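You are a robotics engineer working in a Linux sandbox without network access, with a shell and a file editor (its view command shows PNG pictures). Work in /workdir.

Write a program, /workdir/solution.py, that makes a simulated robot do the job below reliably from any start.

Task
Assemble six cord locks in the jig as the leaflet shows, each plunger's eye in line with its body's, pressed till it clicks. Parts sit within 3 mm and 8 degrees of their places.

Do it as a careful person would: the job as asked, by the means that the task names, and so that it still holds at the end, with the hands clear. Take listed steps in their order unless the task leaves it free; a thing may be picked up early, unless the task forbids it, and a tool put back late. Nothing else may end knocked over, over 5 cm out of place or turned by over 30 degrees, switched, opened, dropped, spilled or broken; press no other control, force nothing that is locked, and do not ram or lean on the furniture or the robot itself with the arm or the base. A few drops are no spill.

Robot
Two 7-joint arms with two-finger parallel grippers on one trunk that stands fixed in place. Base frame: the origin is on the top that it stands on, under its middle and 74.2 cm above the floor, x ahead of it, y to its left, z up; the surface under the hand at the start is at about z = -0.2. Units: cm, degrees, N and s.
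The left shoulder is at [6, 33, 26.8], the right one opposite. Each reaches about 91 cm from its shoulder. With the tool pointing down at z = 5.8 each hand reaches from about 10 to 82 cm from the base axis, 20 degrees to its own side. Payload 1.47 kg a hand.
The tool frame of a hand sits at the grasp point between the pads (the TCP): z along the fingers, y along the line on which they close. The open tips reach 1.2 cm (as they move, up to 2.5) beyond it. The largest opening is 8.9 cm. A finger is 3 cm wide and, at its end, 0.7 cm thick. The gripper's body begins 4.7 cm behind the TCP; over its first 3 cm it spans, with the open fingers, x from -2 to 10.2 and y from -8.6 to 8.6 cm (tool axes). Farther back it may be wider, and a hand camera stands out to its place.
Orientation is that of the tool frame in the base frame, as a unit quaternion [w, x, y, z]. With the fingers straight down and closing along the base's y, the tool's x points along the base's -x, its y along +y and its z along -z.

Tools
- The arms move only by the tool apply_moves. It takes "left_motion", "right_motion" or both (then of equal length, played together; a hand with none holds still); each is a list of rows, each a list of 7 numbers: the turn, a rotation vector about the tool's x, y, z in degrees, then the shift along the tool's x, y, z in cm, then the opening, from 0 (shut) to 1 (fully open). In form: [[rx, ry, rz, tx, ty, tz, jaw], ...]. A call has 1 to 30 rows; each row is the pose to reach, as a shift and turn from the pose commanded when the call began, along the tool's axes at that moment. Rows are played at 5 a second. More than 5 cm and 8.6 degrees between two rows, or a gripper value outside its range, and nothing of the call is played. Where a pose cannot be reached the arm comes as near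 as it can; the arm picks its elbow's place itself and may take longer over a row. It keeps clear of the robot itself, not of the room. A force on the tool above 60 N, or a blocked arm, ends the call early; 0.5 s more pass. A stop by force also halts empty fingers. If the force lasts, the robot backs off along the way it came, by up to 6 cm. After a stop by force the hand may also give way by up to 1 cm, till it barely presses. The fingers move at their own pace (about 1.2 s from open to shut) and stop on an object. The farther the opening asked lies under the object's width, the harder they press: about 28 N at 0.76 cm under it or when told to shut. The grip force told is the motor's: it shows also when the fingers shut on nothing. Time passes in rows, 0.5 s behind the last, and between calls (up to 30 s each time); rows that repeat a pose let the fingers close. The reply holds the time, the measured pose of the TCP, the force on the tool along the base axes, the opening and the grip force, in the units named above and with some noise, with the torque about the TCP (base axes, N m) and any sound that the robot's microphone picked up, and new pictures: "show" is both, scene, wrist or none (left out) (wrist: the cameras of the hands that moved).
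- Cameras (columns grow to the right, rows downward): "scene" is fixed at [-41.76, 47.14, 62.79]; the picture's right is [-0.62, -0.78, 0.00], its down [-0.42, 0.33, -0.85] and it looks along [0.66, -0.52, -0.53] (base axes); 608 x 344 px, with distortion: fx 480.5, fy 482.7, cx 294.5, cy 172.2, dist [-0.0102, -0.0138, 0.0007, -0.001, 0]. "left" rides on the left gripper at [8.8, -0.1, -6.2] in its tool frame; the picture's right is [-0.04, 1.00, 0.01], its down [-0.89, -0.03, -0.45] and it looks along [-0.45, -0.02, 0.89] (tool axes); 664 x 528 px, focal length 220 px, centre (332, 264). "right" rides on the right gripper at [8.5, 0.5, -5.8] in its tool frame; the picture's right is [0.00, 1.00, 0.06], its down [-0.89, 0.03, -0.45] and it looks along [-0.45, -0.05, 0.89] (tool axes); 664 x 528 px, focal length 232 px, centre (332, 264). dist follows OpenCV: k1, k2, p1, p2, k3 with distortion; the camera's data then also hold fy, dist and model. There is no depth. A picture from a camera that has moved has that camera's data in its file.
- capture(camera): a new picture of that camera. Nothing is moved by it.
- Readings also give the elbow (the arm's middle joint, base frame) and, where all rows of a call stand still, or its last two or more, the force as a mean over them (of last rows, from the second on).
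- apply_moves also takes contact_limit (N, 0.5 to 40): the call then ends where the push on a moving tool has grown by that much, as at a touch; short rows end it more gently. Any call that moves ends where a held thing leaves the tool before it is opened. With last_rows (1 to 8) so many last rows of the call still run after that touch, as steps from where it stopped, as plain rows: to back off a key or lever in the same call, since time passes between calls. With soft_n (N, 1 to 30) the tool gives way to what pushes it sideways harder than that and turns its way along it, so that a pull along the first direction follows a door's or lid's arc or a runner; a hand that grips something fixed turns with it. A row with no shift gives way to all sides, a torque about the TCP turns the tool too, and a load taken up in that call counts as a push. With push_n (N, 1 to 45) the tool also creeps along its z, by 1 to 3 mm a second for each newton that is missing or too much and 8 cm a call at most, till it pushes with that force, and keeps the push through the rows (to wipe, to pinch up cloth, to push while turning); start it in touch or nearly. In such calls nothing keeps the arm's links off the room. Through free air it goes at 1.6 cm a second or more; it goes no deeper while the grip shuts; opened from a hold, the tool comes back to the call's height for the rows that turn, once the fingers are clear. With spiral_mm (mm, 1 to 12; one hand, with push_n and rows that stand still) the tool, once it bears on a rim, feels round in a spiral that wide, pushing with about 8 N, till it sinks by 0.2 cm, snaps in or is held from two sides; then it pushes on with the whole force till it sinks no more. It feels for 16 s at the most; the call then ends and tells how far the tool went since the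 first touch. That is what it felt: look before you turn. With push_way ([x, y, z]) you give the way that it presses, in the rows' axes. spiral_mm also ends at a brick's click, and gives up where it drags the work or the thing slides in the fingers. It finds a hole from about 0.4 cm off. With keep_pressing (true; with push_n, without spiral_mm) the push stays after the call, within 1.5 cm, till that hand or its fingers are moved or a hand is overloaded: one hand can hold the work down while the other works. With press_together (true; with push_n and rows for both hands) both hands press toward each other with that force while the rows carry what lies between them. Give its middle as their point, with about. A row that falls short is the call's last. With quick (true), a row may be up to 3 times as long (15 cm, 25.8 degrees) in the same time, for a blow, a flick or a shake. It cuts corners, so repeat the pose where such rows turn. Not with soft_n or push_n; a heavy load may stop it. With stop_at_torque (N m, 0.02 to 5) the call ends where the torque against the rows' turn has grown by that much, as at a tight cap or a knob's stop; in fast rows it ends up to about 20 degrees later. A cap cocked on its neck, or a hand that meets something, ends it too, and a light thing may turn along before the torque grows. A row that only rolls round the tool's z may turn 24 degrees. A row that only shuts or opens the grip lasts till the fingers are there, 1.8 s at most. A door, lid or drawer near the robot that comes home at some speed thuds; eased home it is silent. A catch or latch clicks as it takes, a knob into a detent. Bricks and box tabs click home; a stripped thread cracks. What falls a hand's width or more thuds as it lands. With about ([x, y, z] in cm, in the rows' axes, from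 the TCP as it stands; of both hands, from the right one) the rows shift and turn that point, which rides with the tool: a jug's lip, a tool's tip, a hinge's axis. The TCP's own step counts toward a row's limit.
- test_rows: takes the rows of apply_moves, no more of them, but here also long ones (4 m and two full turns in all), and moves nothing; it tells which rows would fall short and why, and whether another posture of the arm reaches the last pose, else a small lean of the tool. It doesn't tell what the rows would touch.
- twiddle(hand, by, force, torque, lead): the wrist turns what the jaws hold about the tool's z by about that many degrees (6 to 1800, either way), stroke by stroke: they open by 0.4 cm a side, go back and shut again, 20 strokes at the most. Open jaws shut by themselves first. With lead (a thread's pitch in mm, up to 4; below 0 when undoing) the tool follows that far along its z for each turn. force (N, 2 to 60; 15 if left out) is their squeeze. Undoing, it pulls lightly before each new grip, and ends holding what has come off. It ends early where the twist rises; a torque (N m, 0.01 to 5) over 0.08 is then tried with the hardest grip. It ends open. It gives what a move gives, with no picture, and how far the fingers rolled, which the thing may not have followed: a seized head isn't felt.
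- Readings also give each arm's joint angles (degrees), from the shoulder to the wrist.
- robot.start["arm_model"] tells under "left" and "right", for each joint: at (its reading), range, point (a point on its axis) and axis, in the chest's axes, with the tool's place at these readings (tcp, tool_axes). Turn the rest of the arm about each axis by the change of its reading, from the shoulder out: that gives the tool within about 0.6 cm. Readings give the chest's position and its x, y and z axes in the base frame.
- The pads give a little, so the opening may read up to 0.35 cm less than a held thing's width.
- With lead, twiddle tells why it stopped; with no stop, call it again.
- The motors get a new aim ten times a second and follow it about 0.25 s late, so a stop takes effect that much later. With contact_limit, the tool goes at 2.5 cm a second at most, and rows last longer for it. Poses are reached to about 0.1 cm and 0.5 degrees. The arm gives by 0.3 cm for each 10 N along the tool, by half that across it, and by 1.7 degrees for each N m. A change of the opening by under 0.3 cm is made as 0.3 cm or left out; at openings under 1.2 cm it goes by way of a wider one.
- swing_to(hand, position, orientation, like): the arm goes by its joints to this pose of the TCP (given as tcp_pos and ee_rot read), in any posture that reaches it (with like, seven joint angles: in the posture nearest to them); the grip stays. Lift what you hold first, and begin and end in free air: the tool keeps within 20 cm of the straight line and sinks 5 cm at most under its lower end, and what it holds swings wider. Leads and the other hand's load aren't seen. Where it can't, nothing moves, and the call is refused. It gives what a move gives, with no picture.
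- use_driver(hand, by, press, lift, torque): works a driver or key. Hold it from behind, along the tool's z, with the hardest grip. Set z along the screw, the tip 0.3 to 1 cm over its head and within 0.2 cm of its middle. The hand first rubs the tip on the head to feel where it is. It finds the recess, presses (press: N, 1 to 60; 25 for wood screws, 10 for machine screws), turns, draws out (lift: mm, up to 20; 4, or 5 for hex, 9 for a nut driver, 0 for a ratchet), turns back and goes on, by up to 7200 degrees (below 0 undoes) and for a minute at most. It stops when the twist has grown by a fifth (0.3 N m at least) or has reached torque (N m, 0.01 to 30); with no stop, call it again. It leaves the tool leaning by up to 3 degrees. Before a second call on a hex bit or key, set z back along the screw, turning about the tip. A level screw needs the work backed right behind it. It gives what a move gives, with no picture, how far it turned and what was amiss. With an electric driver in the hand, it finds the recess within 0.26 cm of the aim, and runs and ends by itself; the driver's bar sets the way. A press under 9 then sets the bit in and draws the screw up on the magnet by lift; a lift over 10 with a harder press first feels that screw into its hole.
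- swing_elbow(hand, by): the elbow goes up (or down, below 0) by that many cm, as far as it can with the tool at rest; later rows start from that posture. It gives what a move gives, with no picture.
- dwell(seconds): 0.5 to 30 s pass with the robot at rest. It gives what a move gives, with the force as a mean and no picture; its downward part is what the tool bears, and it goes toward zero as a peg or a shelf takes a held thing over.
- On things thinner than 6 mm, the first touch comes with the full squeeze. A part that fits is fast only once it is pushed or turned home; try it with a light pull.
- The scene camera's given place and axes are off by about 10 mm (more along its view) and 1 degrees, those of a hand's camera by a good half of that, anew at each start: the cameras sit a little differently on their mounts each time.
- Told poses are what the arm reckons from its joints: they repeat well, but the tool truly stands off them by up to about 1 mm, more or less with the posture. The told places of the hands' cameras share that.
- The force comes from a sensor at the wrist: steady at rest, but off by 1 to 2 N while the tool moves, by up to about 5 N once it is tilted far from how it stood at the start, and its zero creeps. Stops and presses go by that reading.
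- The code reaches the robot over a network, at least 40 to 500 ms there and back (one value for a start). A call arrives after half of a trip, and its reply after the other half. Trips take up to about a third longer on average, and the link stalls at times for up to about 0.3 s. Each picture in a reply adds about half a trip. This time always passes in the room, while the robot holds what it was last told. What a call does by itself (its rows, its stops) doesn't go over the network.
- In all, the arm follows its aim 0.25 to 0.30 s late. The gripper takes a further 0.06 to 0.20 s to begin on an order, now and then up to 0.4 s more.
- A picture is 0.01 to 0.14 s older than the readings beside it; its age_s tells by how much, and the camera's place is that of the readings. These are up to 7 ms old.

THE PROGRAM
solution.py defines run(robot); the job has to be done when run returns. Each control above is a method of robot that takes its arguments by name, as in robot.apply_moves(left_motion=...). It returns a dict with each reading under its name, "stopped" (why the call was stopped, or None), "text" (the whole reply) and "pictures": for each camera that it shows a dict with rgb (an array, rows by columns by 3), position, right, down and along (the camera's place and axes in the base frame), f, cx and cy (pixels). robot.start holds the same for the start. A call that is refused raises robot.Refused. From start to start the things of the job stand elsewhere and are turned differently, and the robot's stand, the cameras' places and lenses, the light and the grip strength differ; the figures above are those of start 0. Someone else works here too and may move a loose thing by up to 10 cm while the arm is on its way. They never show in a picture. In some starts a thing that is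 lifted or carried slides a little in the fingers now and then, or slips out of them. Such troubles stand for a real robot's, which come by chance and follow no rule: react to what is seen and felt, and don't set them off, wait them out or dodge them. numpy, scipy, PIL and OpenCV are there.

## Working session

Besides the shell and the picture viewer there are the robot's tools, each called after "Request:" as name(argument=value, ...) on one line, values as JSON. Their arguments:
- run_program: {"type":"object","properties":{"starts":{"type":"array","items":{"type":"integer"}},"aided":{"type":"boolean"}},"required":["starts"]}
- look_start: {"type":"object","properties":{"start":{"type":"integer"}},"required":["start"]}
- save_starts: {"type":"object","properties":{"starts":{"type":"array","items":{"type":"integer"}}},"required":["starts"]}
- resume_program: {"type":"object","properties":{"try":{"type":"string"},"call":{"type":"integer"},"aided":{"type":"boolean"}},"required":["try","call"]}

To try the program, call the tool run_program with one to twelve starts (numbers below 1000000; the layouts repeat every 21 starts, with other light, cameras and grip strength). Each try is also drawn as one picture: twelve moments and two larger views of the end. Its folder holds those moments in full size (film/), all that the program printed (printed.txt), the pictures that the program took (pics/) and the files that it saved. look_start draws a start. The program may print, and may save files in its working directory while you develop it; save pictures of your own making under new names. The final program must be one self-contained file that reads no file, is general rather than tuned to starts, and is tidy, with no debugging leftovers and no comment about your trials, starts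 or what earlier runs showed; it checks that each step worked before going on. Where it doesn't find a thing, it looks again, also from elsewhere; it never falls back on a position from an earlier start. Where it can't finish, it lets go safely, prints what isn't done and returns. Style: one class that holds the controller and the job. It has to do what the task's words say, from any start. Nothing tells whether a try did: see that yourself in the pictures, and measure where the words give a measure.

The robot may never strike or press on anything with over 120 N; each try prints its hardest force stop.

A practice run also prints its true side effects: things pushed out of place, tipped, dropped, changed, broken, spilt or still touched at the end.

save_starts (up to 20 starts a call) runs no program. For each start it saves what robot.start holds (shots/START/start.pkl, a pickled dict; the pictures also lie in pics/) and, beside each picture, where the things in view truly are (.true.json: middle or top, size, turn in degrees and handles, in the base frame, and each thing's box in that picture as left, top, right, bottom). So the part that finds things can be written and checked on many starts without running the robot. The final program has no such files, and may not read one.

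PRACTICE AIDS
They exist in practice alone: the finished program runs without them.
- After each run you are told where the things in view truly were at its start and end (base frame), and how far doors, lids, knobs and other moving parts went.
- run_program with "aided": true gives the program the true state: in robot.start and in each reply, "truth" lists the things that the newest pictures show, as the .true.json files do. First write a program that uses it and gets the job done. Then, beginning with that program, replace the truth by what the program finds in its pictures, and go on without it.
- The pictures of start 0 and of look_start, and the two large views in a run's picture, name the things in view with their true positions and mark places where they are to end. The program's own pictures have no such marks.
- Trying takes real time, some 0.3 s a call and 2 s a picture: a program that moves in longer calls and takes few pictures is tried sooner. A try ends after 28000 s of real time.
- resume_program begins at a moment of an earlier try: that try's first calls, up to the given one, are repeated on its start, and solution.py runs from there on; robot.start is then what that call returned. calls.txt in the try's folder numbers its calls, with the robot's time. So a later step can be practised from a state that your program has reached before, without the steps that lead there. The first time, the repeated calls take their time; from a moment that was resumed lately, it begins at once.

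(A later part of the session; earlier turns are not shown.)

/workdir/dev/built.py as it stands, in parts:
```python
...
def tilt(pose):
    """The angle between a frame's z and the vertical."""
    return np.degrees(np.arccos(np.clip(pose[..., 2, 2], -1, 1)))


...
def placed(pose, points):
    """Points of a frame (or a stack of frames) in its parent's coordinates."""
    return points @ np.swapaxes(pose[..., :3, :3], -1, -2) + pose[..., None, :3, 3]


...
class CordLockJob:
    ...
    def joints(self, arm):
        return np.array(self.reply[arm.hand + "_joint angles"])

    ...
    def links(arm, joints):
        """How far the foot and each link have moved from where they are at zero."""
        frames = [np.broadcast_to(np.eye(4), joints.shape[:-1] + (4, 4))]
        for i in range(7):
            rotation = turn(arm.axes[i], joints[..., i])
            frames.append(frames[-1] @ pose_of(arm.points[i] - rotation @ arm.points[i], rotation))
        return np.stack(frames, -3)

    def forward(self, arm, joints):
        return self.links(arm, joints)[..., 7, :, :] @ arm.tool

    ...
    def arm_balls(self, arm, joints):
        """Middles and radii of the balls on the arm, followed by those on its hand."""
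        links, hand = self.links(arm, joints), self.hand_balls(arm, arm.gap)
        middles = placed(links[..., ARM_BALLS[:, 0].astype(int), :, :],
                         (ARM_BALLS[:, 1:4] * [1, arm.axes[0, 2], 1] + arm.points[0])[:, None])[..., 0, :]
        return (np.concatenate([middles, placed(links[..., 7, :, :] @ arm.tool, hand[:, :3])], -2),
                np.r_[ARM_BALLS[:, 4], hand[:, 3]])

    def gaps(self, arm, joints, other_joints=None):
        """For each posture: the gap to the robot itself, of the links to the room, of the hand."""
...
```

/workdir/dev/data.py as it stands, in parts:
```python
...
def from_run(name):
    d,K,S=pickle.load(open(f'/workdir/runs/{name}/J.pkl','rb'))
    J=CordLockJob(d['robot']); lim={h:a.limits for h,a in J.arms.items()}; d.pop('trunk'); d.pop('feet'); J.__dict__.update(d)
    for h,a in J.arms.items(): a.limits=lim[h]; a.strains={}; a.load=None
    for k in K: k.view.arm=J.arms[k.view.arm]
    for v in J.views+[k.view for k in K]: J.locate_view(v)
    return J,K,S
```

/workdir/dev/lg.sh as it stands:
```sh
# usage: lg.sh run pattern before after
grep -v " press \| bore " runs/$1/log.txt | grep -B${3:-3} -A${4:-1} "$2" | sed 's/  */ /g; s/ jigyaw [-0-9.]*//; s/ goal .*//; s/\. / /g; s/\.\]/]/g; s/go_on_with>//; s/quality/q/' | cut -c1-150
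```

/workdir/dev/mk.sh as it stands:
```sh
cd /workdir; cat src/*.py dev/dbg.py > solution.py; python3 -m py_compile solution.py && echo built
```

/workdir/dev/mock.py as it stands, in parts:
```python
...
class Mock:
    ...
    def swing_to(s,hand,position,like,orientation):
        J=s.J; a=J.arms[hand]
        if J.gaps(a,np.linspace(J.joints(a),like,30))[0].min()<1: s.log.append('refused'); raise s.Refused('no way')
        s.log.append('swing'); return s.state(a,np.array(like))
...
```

Request:
run_program(starts=[27,29,30,31,32,35,36,38,39,40], aided=true)

```text
start 27: the program ran to its end; ended at 1586 s after 722 calls; force stops 0; side effects: none; picture: runs/039_start27/film.png
truly, at the start (base frame, cm): cord lock body middle [36.4, -12.9, 0.5], turned 140.0 degrees; small spring middle [26.0, -7.1, -0.2], turned 56.0 degrees; cord lock body middle [6.4, -15.6, 0.5], turned -157.0 degrees; small spring middle [17.9, -29.9, -0.2], turned -96.0 degrees; cord lock body middle [36.2, -4.6, 0.5], turned 118.0 degrees; small spring middle [30.8, -22.8, -0.2], turned 92.0 degrees; cord lock body middle [12.2, 8.4, 0.5], turned 111.0 degrees; small spring middle [23.8, 3.8, -0.2], turned -86.0 degrees; cord lock body middle [29.2, -25.6, 0.5], turned 160.0 degrees; small spring middle [30.3, 10.2, -0.2], turned 41.0 degrees; cord lock body middle [32.1, -28.3, 0.5], turned -10.0 degrees; small spring middle [12.5, 3.4, -0.2], turned 4.0 degrees; loose plunger middle [26.5, 35.1, -0.1], turned -46.0 degrees; loose plunger middle [36.0, 5.8, -0.1], turned -150.0 degrees; loose plunger middle [30.8, 25.6, -0.1], turned -120.0 degrees; loose plunger middle [18.6, 21.9, -0.1], turned -157.0 degrees
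truly, at the end (base frame, cm): cord lock body middle [16.1, 16.6, 1.1], turned 103.0 degrees; cord lock body middle [17.0, 12.7, 1.1], turned -78.0 degrees; cord lock body middle [18.6, 5.0, 1.1], turned 102.0 degrees; cord lock body middle [17.8, 8.9, 1.1], turned 102.0 degrees; cord lock body middle [19.5, 1.2, 1.1], turned 102.0 degrees; cord lock body middle [20.3, -2.6, 1.1], turned -77.0 degrees; loose plunger middle [19.5, 1.2, 2.5], turned -77.0 degrees; loose plunger middle [20.3, -2.6, 2.5], turned -77.0 degrees; loose plunger middle [18.6, 5.0, 2.5], turned -79.0 degrees; loose plunger middle [17.8, 8.9, 2.5], turned 101.0 degrees; loose plunger middle [16.1, 16.6, 2.5], turned -78.0 degrees; loose plunger middle [17.0, 12.7, 2.5], turned -77.0 degrees
cpu 155 clicked 6 refused 1 / 45 mishaps 0

start 29: the program ran to its end; ended at 1464 s after 717 calls; force stops 0; side effects: none; picture: runs/039_start29/film.png
truly, at the start (base frame, cm): cord lock body middle [25.0, -22.5, 1.0], turned -94.0 degrees; small spring middle [31.8, 7.7, 0.3], turned 129.0 degrees; cord lock body middle [46.0, 4.5, 1.0], turned 116.0 degrees; small spring middle [27.2, -33.3, 0.3], turned 99.0 degrees; cord lock body middle [41.7, -9.3, 1.0], turned -50.0 degrees; small spring middle [30.0, -21.8, 0.3], turned 36.0 degrees; cord lock body middle [27.9, -24.8, 1.0], turned -131.0 degrees; small spring middle [41.0, 1.4, 0.3], turned -107.0 degrees; cord lock body middle [7.8, -20.6, 1.0], turned -173.0 degrees; small spring middle [36.8, -29.7, 0.3], turned 135.0 degrees; cord lock body middle [21.9, 3.7, 1.0], turned -115.0 degrees; small spring middle [17.9, -24.4, 0.3], turned -16.0 degrees; loose plunger middle [18.0, 1.6, 0.4], turned -103.0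 degrees; loose plunger middle [14.6, -3.1, 0.4], turned -175.0 degrees; loose plunger middle [18.3, 10.0, 0.4], turned -26.0 degrees; loose plunger middle [45.1, 16.5, 0.4], turned -27.0 degrees
truly, at the end (base frame, cm): cord lock body middle [28.3, 15.1, 1.7], turned -94.0 degrees; cord lock body middle [27.9, 11.0, 1.7], turned 86.0 degrees; cord lock body middle [27.7, 7.0, 1.7], turned 86.0 degrees; cord lock body middle [27.3, 3.0, 1.7], turned -94.0 degrees; cord lock body middle [27.0, -1.1, 1.7], turned -94.0 degrees; cord lock body middle [26.7, -5.1, 1.7], turned 85.0 degrees; loose plunger middle [28.3, 15.1, 3.0], turned 87.0 degrees; loose plunger middle [27.9, 11.0, 3.0], turned 86.0 degrees; loose plunger middle [27.7, 7.0, 3.0], turned -94.0 degrees; loose plunger middle [27.3, 3.0, 3.0], turned -94.0 degrees; loose plunger middle [27.0, -1.1, 3.0], turned -94.0 degrees; loose plunger middle [26.7, -5.1, 3.0], turned -95.0 degrees
cpu 151 clicked 6 refused 0 / 44 mishaps 1

start 30: the program ran to its end; ended at 1675 s after 821 calls; force stops 0; side effects: none; picture: runs/039_start30/film.png
truly, at the start (base frame, cm): cord lock body middle [17.4, 12.9, 1.0], turned -86.0 degrees; small spring middle [20.0, -1.0, 0.3], turned 3.0 degrees; cord lock body middle [30.5, -5.5, 1.0], turned 14.0 degrees; small spring middle [35.6, 16.4, 0.3], turned -133.0 degrees; cord lock body middle [19.8, -6.1, 1.0], turned 48.0 degrees; small spring middle [31.2, -20.0, 0.3], turned -20.0 degrees; cord lock body middle [20.1, -29.5, 1.0], turned 32.0 degrees; small spring middle [28.8, -8.7, 0.1], turned -108.0 degrees; cord lock body middle [37.8, -23.8, 1.0], turned -80.0 degrees; small spring middle [31.4, -9.8, 0.3], turned 29.0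 degrees; cord lock body middle [27.5, 5.5, 1.0], turned 156.0 degrees; small spring middle [41.5, 3.4, 0.3], turned -135.0 degrees; loose plunger middle [10.2, 4.3, 0.3], turned 170.0 degrees; loose plunger middle [26.7, -7.5, 0.3], turned -80.0 degrees; loose plunger middle [23.9, -11.6, 0.3], turned -115.0 degrees; loose plunger middle [41.7, 29.7, 0.3], turned 133.0 degrees
truly, at the end (base frame, cm): cord lock body middle [24.4, 2.6, 1.6], turned 101.0 degrees; cord lock body middle [22.1, 14.7, 1.6], turned -79.0 degrees; cord lock body middle [22.8, 10.7, 1.6], turned -79.0 degrees; cord lock body middle [23.6, 6.7, 1.6], turned -79.0 degrees; cord lock body middle [21.4, 18.7, 1.6], turned -79.0 degrees; cord lock body middle [25.2, -1.4, 1.6], turned 101.0 degrees; loose plunger middle [21.4, 18.7, 3.0], turned 100.0 degrees; loose plunger middle [22.1, 14.7, 3.0], turned 100.0 degrees; loose plunger middle [23.6, 6.7, 3.0], turned -80.0 degrees; loose plunger middle [22.8, 10.7, 3.0], turned 102.0 degrees; loose plunger middle [24.4, 2.6, 3.0], turned -79.0 degrees; loose plunger middle [25.2, -1.4, 3.0], turned 101.0 degrees
cpu 183 clicked 6 refused 48 / 101 mishaps 2

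start 31: the program ran to its end; ended at 1825 s after 752 calls; force stops 0; side effects: none; picture: runs/039_start31/film.png
truly, at the start (base frame, cm): cord lock body middle [24.6, -17.5, 0.9], turned -92.0 degrees; small spring middle [21.7, -13.4, 0.2], turned 121.0 degrees; cord lock body middle [23.0, -25.6, 0.9], turned 70.0 degrees; small spring middle [33.5, -19.3, 0.2], turned 80.0 degrees; cord lock body middle [15.6, 15.9, 0.9], turned 71.0 degrees; small spring middle [41.1, -1.2, 0.2], turned 166.0 degrees; cord lock body middle [9.9, -15.0, 0.9], turned 158.0 degrees; small spring middle [29.2, 2.4, 0.2], turned 0.0 degrees; cord lock body middle [20.2, -9.6, 0.9], turned 89.0 degrees; small spring middle [16.0, 0.1, 0.2], turned -136.0 degrees; cord lock body middle [8.0, -11.4, 0.9], turned 98.0 degrees; small spring middle [17.7, -6.0, 0.2], turned -56.0 degrees; loose plunger middle [30.1, -10.7, 0.2], turned -98.0 degrees; loose plunger middle [18.5, 29.8, 0.2], turned -53.0 degrees; loose plunger middle [13.6, 2.6, 0.3], turned -113.0 degrees; loose plunger middle [29.5, 12.0, 0.2], turned -48.0 degrees
truly, at the end (base frame, cm): cord lock body middle [25.0, 4.2, 1.5], turned 92.0 degrees; cord lock body middle [25.1, 0.3, 1.5], turned -89.0 degrees; cord lock body middle [24.8, 12.1, 1.5], turned 92.0 degrees; cord lock body middle [24.9, 8.1, 1.5], turned 92.0 degrees; cord lock body middle [24.6, 20.1, 1.5], turned 92.0 degrees; cord lock body middle [24.6, 16.1, 1.5], turned 92.0 degrees; loose plunger middle [24.6, 20.1, 2.8], turned -91.0 degrees; loose plunger middle [24.6, 16.1, 2.8], turned -87.0 degrees; loose plunger middle [24.9, 8.1, 2.8], turned 93.0 degrees; loose plunger middle [24.8, 12.1, 2.8], turned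 92.0 degrees; loose plunger middle [25.0, 4.2, 2.8], turned -88.0 degrees; loose plunger middle [25.1, 0.3, 2.8], turned -89.0 degrees
cpu 161 clicked 6 refused 1 / 50 mishaps 0

start 32: the program ran to its end; ended at 1514 s after 735 calls; force stops 0; side effects: none; picture: runs/039_start32/film.png
truly, at the start (base frame, cm): cord lock body middle [41.1, -30.2, 0.6], turned -131.0 degrees; cord lock body middle [40.8, -14.8, 0.6], turned 167.0 degrees; small spring middle [41.9, 22.2, -0.1], turned -20.0 degrees; cord lock body middle [24.2, -20.8, 0.6], turned -80.0 degrees; small spring middle [32.0, -34.8, -0.1], turned 139.0 degrees; cord lock body middle [15.9, -29.4, 0.6], turned 39.0 degrees; small spring middle [44.7, 0.5, -0.1], turned 89.0 degrees; cord lock body middle [32.2, -6.5, 0.6], turned 71.0 degrees; small spring middle [47.1, -35.1, -0.1], turned 175.0 degrees; small spring middle [42.2, -5.7, -0.1], turned -4.0 degrees; loose plunger middle [25.0, -25.8, 0.0], turned 78.0 degrees; loose plunger middle [31.1, 21.3, 0.0], turned -178.0 degrees; loose plunger middle [46.4, 6.4, 0.0], turned 121.0 degrees; loose plunger middle [19.0, -17.9, 0.0], turned -53.0 degrees; loose plunger middle [48.7, 21.0, 0.0], turned -29.0 degrees; loose plunger middle [9.8, -10.0, 0.0], turned -85.0 degrees
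truly, at the end (base frame, cm): cord lock body middle [26.9, -7.2, 1.2], turned -101.0 degrees; cord lock body middle [29.0, 3.7, 1.2], turned -101.0 degrees; cord lock body middle [28.3, 0.1, 1.2], turned 79.0 degrees; cord lock body middle [27.5, -3.6, 1.2], turned -101.0 degrees; cord lock body middle [29.7, 7.4, 1.2], turned -101.0 degrees; cord lock body middle [26.2, -10.9, 1.2], turned 80.0 degrees; loose plunger middle [29.7, 7.4, 2.4], turned 79.0 degrees; loose plunger middle [29.0, 3.7, 2.4], turned -101.0 degrees; loose plunger middle [28.3, 0.1, 2.4], turned -101.0 degrees; loose plunger middle [27.5, -3.6, 2.4], turned -101.0 degrees; loose plunger middle [26.9, -7.2, 2.4], turned -103.0 degrees; loose plunger middle [26.2, -10.9, 2.4], turned 80.0 degrees
cpu 166 clicked 6 refused 0 / 38 mishaps 2

start 35: the program ran to its end; ended at 1501 s after 711 calls; force stops 0; side effects: none; picture: runs/039_start35/film.png
truly, at the start (base frame, cm): cord lock body middle [38.1, -38.8, 1.2], turned -1.0 degrees; small spring middle [43.7, -43.2, 0.6], turned -177.0 degrees; cord lock body middle [48.1, -18.1, 1.2], turned 129.0 degrees; small spring middle [27.1, -21.8, 0.6], turned 74.0 degrees; cord lock body middle [29.0, -50.3, 1.2], turned 104.0 degrees; small spring middle [51.1, -24.2, 0.6], turned -92.0 degrees; cord lock body middle [22.9, -20.4, 1.2], turned 127.0 degrees; small spring middle [45.8, -9.0, 0.6], turned -25.0 degrees; cord lock body middle [34.2, -38.7, 1.2], turned 2.0 degrees; small spring middle [43.2, -46.9, 0.6], turned 141.0 degrees; cord lock body middle [41.2, -54.3, 1.2], turned -31.0 degrees; small spring middle [22.8, -34.7, 0.6], turned 0.0 degrees; loose plunger middle [27.2, -25.8, 0.6], turned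 -36.0 degrees; loose plunger middle [29.2, -0.4, 0.6], turned -22.0 degrees; loose plunger middle [46.8, 2.4, 0.6], turned -51.0 degrees; loose plunger middle [42.7, -2.3, 0.6], turned 140.0 degrees
truly, at the end (base frame, cm): cord lock body middle [34.2, -24.1, 1.8], turned -76.0 degrees; cord lock body middle [31.4, -13.0, 1.8], turned 105.0 degrees; cord lock body middle [33.3, -20.4, 1.8], turned 105.0 degrees; cord lock body middle [32.3, -16.7, 1.8], turned 105.0 degrees; cord lock body middle [30.4, -9.4, 1.8], turned 105.0 degrees; cord lock body middle [35.2, -27.8, 1.8], turned -77.0 degrees; loose plunger middle [30.4, -9.4, 3.1], turned 105.0 degrees; loose plunger middle [31.4, -13.0, 3.1], turned 102.0 degrees; loose plunger middle [32.3, -16.7, 3.1], turned -77.0 degrees; loose plunger middle [33.3, -20.4, 3.1], turned -75.0 degrees; loose plunger middle [34.2, -24.1, 3.1], turned 104.0 degrees; loose plunger middle [35.2, -27.8, 3.1], turned -77.0 degrees
cpu 147 clicked 6 refused 0 / 36 mishaps 0

start 36: the program ran to its end; ended at 1542 s after 769 calls; force stops 0; side effects: none; picture: runs/039_start36/film.png
truly, at the start (base frame, cm): cord lock body middle [49.8, -69.7, 0.2], turned -123.0 degrees; small spring middle [54.5, -43.5, -0.4], turned -166.0 degrees; cord lock body middle [39.6, -39.7, 0.2], turned -86.0 degrees; small spring middle [42.1, -11.4, -0.4], turned -80.0 degrees; cord lock body middle [45.4, -58.5, 0.2], turned -5.0 degrees; small spring middle [34.8, -11.8, -0.4], turned -73.0 degrees; cord lock body middle [50.6, -17.0, 0.2], turned -135.0 degrees; small spring middle [51.8, -65.1, -0.4], turned -12.0 degrees; cord lock body middle [40.8, -50.8, 0.2], turned 173.0 degrees; small spring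 middle [39.6, -57.1, -0.4], turned -163.0 degrees; cord lock body middle [43.2, -43.9, 0.2], turned 109.0 degrees; small spring middle [36.0, -36.1, -0.4], turned 25.0 degrees; loose plunger middle [26.9, -18.7, -0.3], turned -98.0 degrees; loose plunger middle [34.5, -31.2, -0.3], turned 152.0 degrees; loose plunger middle [39.4, -19.4, -0.3], turned 21.0 degrees; loose plunger middle [32.2, -44.4, -0.3], turned -74.0 degrees
truly, at the end (base frame, cm): cord lock body middle [44.5, -36.5, 0.8], turned 126.0 degrees; cord lock body middle [38.4, -27.8, 0.8], turned -53.0 degrees; cord lock body middle [42.5, -33.6, 0.8], turned -55.0 degrees; cord lock body middle [40.4, -30.7, 0.8], turned 125.0 degrees; cord lock body middle [36.3, -25.0, 0.8], turned -54.0 degrees; cord lock body middle [46.5, -39.3, 0.8], turned 126.0 degrees; loose plunger middle [36.3, -25.0, 2.0], turned -54.0 degrees; loose plunger middle [46.5, -39.3, 2.0], turned 124.0 degrees; loose plunger middle [42.5, -33.6, 2.0], turned -54.0 degrees; loose plunger middle [40.4, -30.7, 2.0], turned -55.0 degrees; loose plunger middle [44.5, -36.5, 2.0], turned -55.0 degrees; loose plunger middle [38.4, -27.8, 2.0], turned -55.0 degrees
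cpu 161 clicked 6 refused 0 / 30 mishaps 1

start 38: the program ran to its end; ended at 2107 s after 901 calls; force stops 0; side effects: none; picture: runs/039_start38/film.png
truly, at the start (base frame, cm): cord lock body middle [14.8, -18.8, 1.2], turned -139.0 degrees; small spring middle [45.6, 8.5, 0.5], turned 101.0 degrees; cord lock body middle [38.2, -28.0, 1.2], turned 121.0 degrees; small spring middle [36.3, -17.1, 0.5], turned 80.0 degrees; cord lock body middle [42.9, -0.8, 1.2], turned 127.0 degrees; small spring middle [39.9, -14.9, 0.5], turned 39.0 degrees; cord lock body middle [26.6, -21.7, 1.2], turned 121.0 degrees; small spring middle [18.0, -14.3, 0.5], turned -93.0 degrees; cord lock body middle [9.7, -11.3, 1.2], turned -125.0 degrees; small spring middle [31.5, -2.1, 0.5], turned -101.0 degrees; cord lock body middle [0.8, -17.2, 1.2], turned 54.0 degrees; small spring middle [33.7, -30.1, 0.5], turned -28.0 degrees; loose plunger middle [49.1, 2.0, 0.6], turned 2.0 degrees; loose plunger middle [18.9, -28.4, 0.6], turned 64.0 degrees; loose plunger middle [19.2, -0.1, 0.6], turned -78.0 degrees; loose plunger middle [19.1, -23.9, 0.6], turned -62.0 degrees
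truly, at the end (base frame, cm): cord lock body middle [28.7, 3.0, 1.8], turned -105.0 degrees; cord lock body middle [27.7, -0.9, 1.8], turned 75.0 degrees; cord lock body middle [26.7, -4.7, 1.8], turned 74.0 degrees; cord lock body middle [25.7, -8.5, 1.8], turned -105.0 degrees; cord lock body middle [24.6, -12.3, 1.8], turned 74.0 degrees; loose plunger middle [24.6, -12.3, 3.2], turned -103.0 degrees; loose plunger middle [27.7, -0.9, 3.2], turned 74.0 degrees; loose plunger middle [26.7, -4.7, 3.2], turned -107.0 degrees; loose plunger middle [25.7, -8.5, 3.2], turned -105.0 degrees; loose plunger middle [28.7, 3.0, 3.2], turned 76.0 degrees; loose plunger middle [23.6, -16.1, 3.2], turned 75.0 degrees
cpu 199 clicked 6 refused 0 / 49 mishaps 2

start 39: the program ran to its end; ended at 1654 s after 794 calls; force stops 0; side effects: none; picture: runs/039_start39/film.png
truly, at the start (base frame, cm): cord lock body middle [18.8, 2.6, 0.8], turned -180.0 degrees; small spring middle [30.2, 1.0, 0.2], turned -55.0 degrees; cord lock body middle [38.5, -25.0, 0.8], turned 85.0 degrees; small spring middle [29.5, -17.0, 0.2], turned 27.0 degrees; cord lock body middle [40.9, -13.3, 0.8], turned -85.0 degrees; small spring middle [16.6, -2.7, 0.2], turned 82.0 degrees; cord lock body middle [35.1, -0.8, 0.8], turned -35.0 degrees; small spring middle [11.4, -18.9, 0.2], turned -162.0 degrees; cord lock body middle [19.1, -24.7, 0.8], turned 160.0 degrees; small spring middle [22.4, -9.4, 0.2], turned 144.0 degrees; cord lock body middle [18.7, -35.1, 0.8], turned -168.0 degrees; small spring middle [36.1, -30.8, 0.2], turned 162.0 degrees; loose plunger middle [31.1, 6.4, 0.2], turned -154.0 degrees; loose plunger middle [16.6, -15.0, 0.2], turned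 96.0 degrees; loose plunger middle [42.8, 3.7, 0.2], turned 32.0 degrees; loose plunger middle [14.7, 9.3, 0.2], turned 60.0 degrees
truly, at the end (base frame, cm): cord lock body middle [25.6, 13.1, 1.4], turned 89.0 degrees; cord lock body middle [25.6, 9.5, 1.4], turned -91.0 degrees; cord lock body middle [25.5, 2.3, 1.4], turned -91.0 degrees; cord lock body middle [25.6, 5.9, 1.4], turned 88.0 degrees; cord lock body middle [25.5, -1.4, 1.4], turned 89.0 degrees; cord lock body middle [25.4, -4.9, 1.4], turned -90.0 degrees; loose plunger middle [25.5, -1.4, 2.6], turned -92.0 degrees; loose plunger middle [25.6, 9.5, 2.6], turned 89.0 degrees; loose plunger middle [25.5, 2.3, 2.6], turned -93.0 degrees; loose plunger middle [25.6, 5.9, 2.6], turned -90.0 degrees; loose plunger middle [25.6, 13.1, 2.6], turned -93.0 degrees; loose plunger middle [25.4, -4.9, 2.6], turned -89.0 degrees
cpu 193 clicked 6 refused 0 / 62 mishaps 1

start 40: the program ran to its end; ended at 1645 s after 711 calls; force stops 0; side effects: none; picture: runs/039_start40/film.png
truly, at the start (base frame, cm): cord lock body middle [26.9, -11.7, 1.1], turned 99.0 degrees; small spring middle [30.7, 29.6, 0.5], turned -56.0 degrees; cord lock body middle [31.9, 17.5, 1.1], turned 10.0 degrees; small spring middle [19.9, 1.6, 0.5], turned -62.0 degrees; cord lock body middle [18.2, 9.3, 1.1], turned 45.0 degrees; small spring middle [30.5, -9.1, 0.5], turned -20.0 degrees; cord lock body middle [12.5, -3.0, 1.1], turned -153.0 degrees; small spring middle [35.9, 7.3, 0.5], turned 70.0 degrees; cord lock body middle [36.1, -31.9, 1.1], turned 96.0 degrees; small spring middle [39.6, -22.4, 0.5], turned -141.0 degrees; cord lock body middle [25.1, 5.5, 1.1], turned 108.0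 degrees; small spring middle [45.6, 1.4, 0.5], turned -28.0 degrees; loose plunger middle [35.9, -27.2, 0.5], turned -62.0 degrees; loose plunger middle [34.1, -11.4, 0.5], turned -169.0 degrees; loose plunger middle [34.5, -1.2, 0.5], turned 28.0 degrees; loose plunger middle [44.5, 24.0, 0.5], turned -65.0 degrees
truly, at the end (base frame, cm): cord lock body middle [27.4, 19.0, 1.8], turned -82.0 degrees; cord lock body middle [28.0, 14.9, 1.8], turned -82.0 degrees; cord lock body middle [28.5, 10.9, 1.8], turned -81.0 degrees; cord lock body middle [29.1, 6.9, 1.8], turned -82.0 degrees; small spring middle [30.2, -1.3, 1.4], turned 145.0 degrees; cord lock body middle [29.6, 2.8, 1.8], turned 98.0 degrees; small spring middle [29.6, 2.9, 1.4], turned -11.0 degrees; cord lock body middle [30.1, -1.2, 1.8], turned -83.0 degrees; loose plunger middle [27.4, 19.0, 3.2], turned -83.0 degrees; loose plunger middle [30.1, -1.2, 3.2], turned -83.0 degrees; loose plunger middle [29.1, 6.9, 3.2], turned -83.0 degrees; loose plunger middle [28.5, 10.9, 3.2], turned -82.0 degrees; loose plunger middle [29.6, 2.8, 3.2], turned -83.0 degrees; loose plunger middle [28.0, 14.9, 3.2], turned -82.0 degrees
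cpu 147 clicked 6 refused 0 / 37 mishaps 1
```

```bash
cd /workdir; cat > dev/mis.sh <<'E'
for d in runs/$1_start*; do grep -q "Mishap\| short \|!!" $d/log.txt && echo "== ${d#runs/}"; grep "Mishap\| short \|!!\|^#[0-9]* at " $d/log.txt | sed 's/go_on_with>//; s/  */ /g; s/\. / /g; s/; the commanded.*one//; s/apply_moves stopped in //' | cut -c1-125; done
E
sh dev/mis.sh 039; grep -c "lower .* body" runs/039*/log.txt | cut -d: -f2 | xargs; grep -c "exam .* plunger" runs/039*/log.txt | cut -d: -f2 | xargs; time timeout 200 python3 dev/t28.py 20
```

```text
== 039_start29
Mishap: the spring is not where it was
#294 at fit_part>pick_up
== 039_start30
Mishap: the arm found no free way
#322 at fit_part>insert>hover
Mishap: the arm found no free way
#696 at fit_part>insert>hover
== 039_start32
Mishap: the body is not where it was
#96 at fit_part>pick_up
#200 short right [ 16 -30 3.] [-1 -0.2 -2.1] [0 0 0.] [-16 -30 27 174 21 66 -2.] gaps [ 1.6 12.8 1.2]
Mishap: the fingers met something on their way down
#200 at fit_part>pick_up>take_hold
#450 !! apply_moves None snap
== 039_start36
Mishap: the body is not where it was
#289 at fit_part>inspect
#665 !! apply_moves None snap
== 039_start38
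Mishap: the part slipped out of the fingers
#172 at fit_part>insert>lower>close_in>slide>play>arrived>arrived
#755 !! row 5 (left hand): the held thing left the tool
Mishap: the part slipped out of the fingers
#755 at fit_part>set_down>hover>travel>play>arrived>arrived
== 039_start39
#356 !! row 8 (right hand): the held thing left the tool
Mishap: the part slipped out of the fingers
#356 at fit_part>insert>hover>travel>play>arrived>arrived
== 039_start40
Mishap: the plunger is not where it was
#502 at fit_part>inspect
6 6 6 8 6 11 8 11 8 6
13 13 14 14 13 12 14 17 15 15
20 18 q1.00 33s b030100 s221112 p474 p2[39. 16.] None>5.2 | p3[51. 30.] None>5.2 | p6[29. 11.] None>4.1
real	1m4.434s
user	1m4.006s
sys	0m0.294s
```

```bash
cd /workdir && sh dev/lg.sh 039_start30 "Mishap" 3 4 | grep -v " at "; cat > /tmp/a.py <<'E'
exec(open('/workdir/dev/data.py').read())
np.set_printoptions(precision=0, suppress=True, linewidth=200,legacy='1.25')
J,K,S=from_run('039_start30'); last=None
for s in S:
    a=J.arms[s.hand]; a.gap=s.gap; q=np.linspace(s.start,s.k['like'],40); g=J.gaps(a,q,s.other)[0]
    if s.why and (last is None or s.call>last+2): print(s.call,s.hand[0],q[0],q[-1],J.forward(a,q[0])[:3,3],np.array(s.k['position']),f'{g.min():.1f} {g[0]:.1f} {g[-1]:.1f}',s.why[:20]); last=s.call
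E
python3 /tmp/a.py | sed 's/\. / /g; s/  */ /g'; for s in 32 36; do grep -B2 -A3 "None snap" runs/039_start$s/log.txt | sed 's/  */ /g' | cut -c1-140; done; sh dev/lg.sh 039_start38 "#172 at" 4 6
```

```text
#316 698s inspect steel spring [20.1 -1 0.2] err [ 0.06 0.02 -0.05] tilt 0/0 dyaw -3.0 q=1.0 spot=1.0
#316 698s plan steel spring [20.1 -1 0.2] left cost 1.3 lean 0/0 camz 0.0 open 0.9 load [0.54 0 3.27]
#318 705s hover steel spring [20.1 -1 0.2] err [ 0.06 0.02 -0.05] tilt 0/0 dyaw -3.0 q=1.0 moved=0.03
Mishap: the arm found no free way
#349 777s inspect steel spring [35.6 16.4 0.2] err [ 0 0 -0.05] tilt 0/0 dyaw -47.0 q=1.0 spot=1.0
#349 777s plan steel spring [35.6 16.4 0.2] right cost 1.2 lean 0/0 camz 0.0 open 0.9 load [0.54 0 3.27]
#354 792s hover steel spring [35.6 16.4 0.2] err [ 0 0 -0.05] tilt 0/0 dyaw -47.0 q=1.0 moved=0.04
--
#682 1470s inspect red plunger [25.7 39.3 0.3] err [-0 0.11 -0.04] tilt 81/81 dyaw -0.1 q=0.5 spot=1.0
#682 1470s plan red plunger [25.7 39.3 0.3] left cost 3.0 lean 45/36 camz 0.7 open 0.9 load [0.02 0 3.62]
#689 1487s hover red plunger [25.7 39.3 0.3] err [-0 0.11 -0.04] tilt 81/81 dyaw -0.1 q=0.52 moved=0.02
Mishap: the arm found no free way
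#721 1568s inspect red plunger [25.7 39.3 0.3] err [-0.06 0.11 -0.04] tilt 81/81 dyaw 0.1 q=0.57 spot=1.0
#721 1568s plan red plunger [25.7 39.3 0.3] left cost 4.3 lean 38/43 camz 0.6 open 0.9 load [0.21 0 3.46]
#723 1577s hover red plunger [25.7 39.3 0.3] err [-0.06 0.11 -0.04] tilt 81/81 dyaw 0.1 q=0.64 moved=0.01
322 l [164 14 -92 149 26 35 64.] [ 88 -34 -21 123 -12 89 96.] [19 -1 6.] [23 6 36.] 3.3 6.4 12.3 it found no way ther
694 l [134 18 -88 149 -10 67 147.] [ 59 3 -17 115 28 87 44.] [28 24 8.] [27 -1 23.] 12.2 12.8 12.2 it found no way ther
#438 951s lower blue plunger [29.8 7.4 5.9] x=0.0 y=0.0 short=0.17 depth=0.95 force=[-1.6 1.6 0.3] stop=False
#446 964s exam blue plunger [29.7 7.4 2.5] err [-0.02 -0. -0.08] tilt 1/0 dyaw -0.4 jigyaw -0.2 quality=0.7
#450 !! apply_moves None snap
#451 973s press blue plunger [29.7 7.4 2.5] force=[-1.1 0.1 8.6] at=[ 0.05 0.07 -0.08] heard=None
#459 984s exam blue plunger [29.7 7.4 2.4] err [-0.03 0.02 -0. ] tilt 1/0 dyaw -0.4 jigyaw -0.2 quality=0.76
#465 996s inspect red plunger [31.1 21.3 -0. ] err [-0.03 -0.02 -0.03] tilt 81/81 dyaw 0.3 jigyaw -77.2 quality=0.47 spot=1.0
#647 1310s exam yellow plunger [ 42.4 -33.6 2. ] quality=0.79
#661 1332s exam yellow plunger [ 42.4 -33.6 2. ] quality=0.79
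#665 !! apply_moves None snap
#666 1341s press yellow plunger [ 42.4 -33.6 2. ] force=[-2.1 0.9 7.6] at=[ 0.1 0.01 -0.05] heard=None
#674 1354s exam yellow plunger [ 42.4 -33.6 1.9] quality=0.71
#681 1369s inspect blue plunger [ 48.2 -31. -0.4] quality=0.55 spot=1.0
#164 405s lower red body [26.6 -4.6 5.4] x=0.13 y=0.0 short=0.72 depth=0.93 force=[-0.6 -0.2 0.3] stop=True
#167 411s lower red body [26.6 -4.6 5.4] x=-0.13 y=0.0 short=0.71 depth=0.93 force=[-0.2 -0.2 0.3] stop=True
#170 416s lower red body [26.6 -4.6 5.4] x=0.0 y=0.13 short=0.79 depth=0.93 force=[-0.5 -0.4 0.3] stop=True
Mishap: the part slipped out of the fingers
#172 at fit_part>insert>lower>close_in>slide>play>arrived>arrived
#191 463s inspect red body [26.6 -4.7 1.8] err [0.05 0 0.05] tilt 0/0 dyaw 0.4 q=0.62 spot=1.0
#191 463s aside red body [26.6 -4.7 1.8] left cost 0.4 lean 0/0 camz 0.0 open 0.9 load [ 0 -0 4.23]
#196 477s hover red body [26.6 -4.7 1.8] err [0.05 0 0.05] tilt 0/0 dyaw 0.4 q=0.66 moved=0.04
#212 514s inspect red body [ 11.1 -16.5 1.2] err [ 0.07 -0.05 0.03] tilt 0/0 dyaw 1.1 q=0.57 spot=1.0
#212 514s plan red body [ 11.1 -16.5 1.2] left cost 0.1 lean 0/0 camz 0.0 open 0.9 load [-0 -0 4.23]
#214 519s hover red body [ 11.1 -16.5 1.2] err [ 0.07 -0.05 0.03] tilt 0/0 dyaw 1.1 q=0.67 moved=0.04
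```

```bash
cd /workdir && cat > /tmp/a.py <<'E'
exec(open('/workdir/dev/data.py').read())
np.set_printoptions(precision=1, suppress=True, linewidth=200,legacy='1.25')
for r,q in (('039_start32',[-16,-30,27,174,21,66,-2]),('034_start25',[-121,26,82,163,2,68,-150]),('034_start25',[-128,51,78,162,-22,72,-127]),('034_start25',[-84,5,52,163,24,71,-169])):
    J,K,S=from_run(r); a=J.arms['right']; a.gap=2.4; q=np.array([q],float); m,rad=J.arm_balls(a,q); m=m[0]
    D=np.linalg.norm(m[:,None]-m,axis=-1)-rad[:,None]-rad; A=D[15:,:10]
    print([(i//10+15,i%10,A.flat[i].round(1)) for i in np.argsort(A,None)[:7]])
E
python3 /tmp/a.py; cat > dev/x1.py <<'E'
import builtins
def test(J):
    a=J.arms['left']; P=builtins.print; q0=J.joints(a); q1=np.array([59,3,-17,115,28,87,44.]); P(q0.round())
    def go(q,like=True):
        T=J.forward(a,q); k=dict(like=q.tolist()) if like else {}
        try: J.reply=J.robot.swing_to(hand='left',position=T[:3,3].tolist(),orientation=np.roll(Rotation.from_matrix(T[:3,:3]).as_quat(),1).tolist(),**k); return 'ok %.0f'%abs(J.joints(a)-q).max()
        except J.robot.Refused as e: return 'refused'
    T=J.forward(a,np.linspace(q0,q1,9)); P(T[:,:3,3].T.round(1),(180-tilt(T)).round())
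    for share in (1,.85,.7,.5,.3,.15):
        r=go(q0+share*(q1-q0)); P(share,r)
        if r!='refused': P(' rest',go(q1),'back',go(q0),go(q0+share*(q1-q0)),go(q0)); break
E
python3 dev/res.py 039_start30 694 dev/x1.py
```

```text
[(37, 0, 3.1), (37, 1, 3.7), (38, 1, 3.8), (38, 0, 4.0), (39, 1, 4.1), (40, 0, 4.3), (36, 1, 4.5)]
[(43, 1, 3.5), (33, 5, 4.1), (44, 1, 4.1), (15, 6, 4.1), (45, 1, 4.6), (15, 7, 4.6), (16, 6, 4.9)]
[(43, 1, 3.5), (44, 1, 4.1), (45, 1, 4.6), (15, 6, 4.6), (33, 5, 4.8), (15, 7, 5.0), (50, 1, 5.1)]
[(33, 5, 2.3), (43, 1, 3.0), (44, 1, 3.8), (45, 1, 4.4), (28, 1, 4.8), (43, 0, 4.8), (46, 0, 5.1)]
built
```

Request:
resume_program(try="039_start30", call=694)

```text
start 30: the program ran to its end; ended at 1506 s after 11 calls; force stops 0; side effects: barrel plunger is still touched; picture: runs/040_start30/film.png
truly, at the start (base frame, cm): cord lock body middle [17.4, 12.9, 1.0], turned -86.0 degrees; small spring middle [20.0, -1.0, 0.3], turned 3.0 degrees; cord lock body middle [30.5, -5.5, 1.0], turned 14.0 degrees; small spring middle [35.6, 16.4, 0.3], turned -133.0 degrees; cord lock body middle [19.8, -6.1, 1.0], turned 48.0 degrees; small spring middle [31.2, -20.0, 0.3], turned -20.0 degrees; cord lock body middle [20.1, -29.5, 1.0], turned 32.0 degrees; small spring middle [28.8, -8.7, 0.1], turned -108.0 degrees; cord lock body middle [37.8, -23.8, 1.0], turned -80.0 degrees; small spring middle [31.4, -9.8, 0.3], turned 29.0 degrees; cord lock body middle [27.5, 5.5, 1.0], turned 156.0 degrees; small spring middle [41.5, 3.4, 0.3], turned -135.0 degrees; loose plunger middle [10.2, 4.3, 0.3], turned 170.0 degrees; loose plunger middle [26.7, -7.5, 0.3], turned -80.0 degrees; loose plunger middle [23.9,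 -11.6, 0.3], turned -115.0 degrees; loose plunger middle [41.7, 29.7, 0.3], turned 133.0 degrees
truly, at the end (base frame, cm): cord lock body middle [24.4, 2.6, 1.6], turned 100.0 degrees; cord lock body middle [22.1, 14.7, 1.6], turned -79.0 degrees; cord lock body middle [22.9, 10.7, 1.6], turned -79.0 degrees; cord lock body middle [23.6, 6.7, 1.6], turned -79.0 degrees; cord lock body middle [21.4, 18.8, 1.6], turned -79.0 degrees; cord lock body middle [25.2, -1.4, 1.6], turned 101.0 degrees; loose plunger middle [21.4, 18.8, 3.0], turned 99.0 degrees; loose plunger middle [22.1, 14.7, 3.1], turned 101.0 degrees; loose plunger middle [23.6, 6.7, 3.0], turned -81.0 degrees; loose plunger middle [22.9, 10.7, 3.0], turned 102.0 degrees; loose plunger middle [24.4, 2.6, 3.0], turned -79.0 degrees; loose plunger middle [27.4, 26.0, 5.9], turned 10.0 degrees; plunger rack middle [31.1, 19.1, 0.3], turned -80.0 degrees; stock box middle [51.4, 39.8, 2.9], turned -43.0 degrees; sample case cover middle [24.6, 53.2, 1.1], turned -79.0 degrees; leaflet middle [53.8, 6.3, 12.6], turned -78.0 degrees
[134.  18. -88. 149.  -9.  67. 146.]
[[27.6 27.  26.5 26.1 26.  26.  26.3 26.7 27. ]
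 [24.4 21.8 18.7 15.3 11.8  8.2  4.8  1.6 -1.2]
 [ 8.1  7.8  7.9  8.6 10.  12.2 15.2 19.  23.4]] [45. 42. 40. 37. 35. 34. 33. 34. 36.]
1 refused
0.85 refused
0.7 refused
0.5 refused
0.3 ok 3
 rest ok 3 back refused ok 3 ok 2
cpu 0 clicked 0 refused 5 / 9 mishaps 0
```

```bash
cd /workdir && sh dev/mk.sh; cat > /tmp/a.py <<'E'
exec(open('/workdir/dev/data.py').read())
np.set_printoptions(precision=1, suppress=True, linewidth=200,legacy='1.25')
J,K,S=from_run('039_start30'); a=J.arms['left']; a.gap=1.2
q=np.linspace([134,18,-88,149,-9,67,146],[59,3,-17,115,28,87,44.],11); L=J.links(a,q)
for i in (3,4,6): print(i,placed(L[:,i],a.points[i:i+1])[:,0].T)
print(J.gaps(a,q,S[-1].other)[0])
# all swings: does refusal go with passing through some region of the joints?
R=[];A=[]
for r in sorted(os.listdir('runs')):
  if r[:3] in('032','034','039'):
    J,K,S=from_run(r)
    for s in S:
        a=J.arms[s.hand]; a.gap=s.gap; q=np.linspace(s.start,s.k['like'],30); g=J.gaps(a,q,s.other)[0]
        if g.min()>3: (R if s.why else A).append(q)
R=np.array(R);A=np.array(A); pickle.dump((R,A),open('/tmp/sw.pkl','wb')); print(len(R),len(A))
for j in range(7): print(j+1,'ref',np.percentile(R[:,:,j].min(1),[0,50,100]),np.percentile(R[:,:,j].max(1),[0,50,100]),'acc',np.percentile(A[:,:,j].min(1),[0,5,50]),np.percentile(A[:,:,j].max(1),[50,95,100]))
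E
python3 /tmp/a.py | sed 's/\. / /g; s/  */ /g'
```

```text
built
3 [[ 3.4 4.8 6.1 7.2 8.3 9.2 9.9 10.4 10.7 10.8 10.7]
 [22.7 22.6 22.7 23 23.5 24.1 24.8 25.7 26.5 27.4 28.2]
 [54.6 54.7 54.7 54.8 54.9 55 55.2 55.3 55.5 55.6 55.8]]
4 [[25.7 26.9 28.1 29.3 30.5 31.6 32.7 33.8 34.7 35.4 36 ]
 [10.9 9.8 8.7 7.8 6.9 6.2 5.7 5.4 5.3 5.3 5.6]
 [30.2 30.6 31.2 32.1 33.3 34.8 36.6 38.7 41.1 43.8 46.7]]
6 [[29.3 29.9 30.5 31.1 31.8 32.4 33.1 33.9 34.6 35.2 35.6]
 [13.9 12.4 10.9 9.3 7.7 6.1 4.6 3.3 2.1 1 0.2]
 [18.8 19 19.3 20 21 22.5 24.3 26.6 29.2 32.2 35.6]]
[12.9 13.9 13.8 13.5 13.2 12.9 12.7 12.5 12.4 12.3 12.2]
78 1098
1 ref [-13 57.2 123.3] [ 8.4 122.2 163.7] acc [-119.9 -47.7 53.2] [128.8 147.9 172 ]
2 ref [-47.5 -34 26.9] [-7.2 21 45.1] acc [-75.9 -54.2 -40 ] [-16.3 36.3 63.8]
3 ref [-127.2 -92.5 20.7] [-59.4 0 68.3] acc [-147.7 -72.4 -4.7] [ 1.9 73.2 154.4]
4 ref [ 37.6 123.1 136.4] [ 99.5 144.5 167.5] acc [37.4 86 95 ] [131.7 167.5 176.2]
5 ref [-145.1 -30 13.4] [-60.8 6.3 45.1] acc [-135.4 -46.3 -1.2] [ 1.2 33.7 74.9]
6 ref [ 6.7 44.1 103.4] [ 66.6 92.6 155.7] acc [ 6.7 32.4 59.6] [124.9 134.1 155.7]
7 ref [-158 37.1 146.7] [ 25.8 86.9 155.9] acc [-170.8 -150.3 -44.3] [ 29.7 150.6 172.5]
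```

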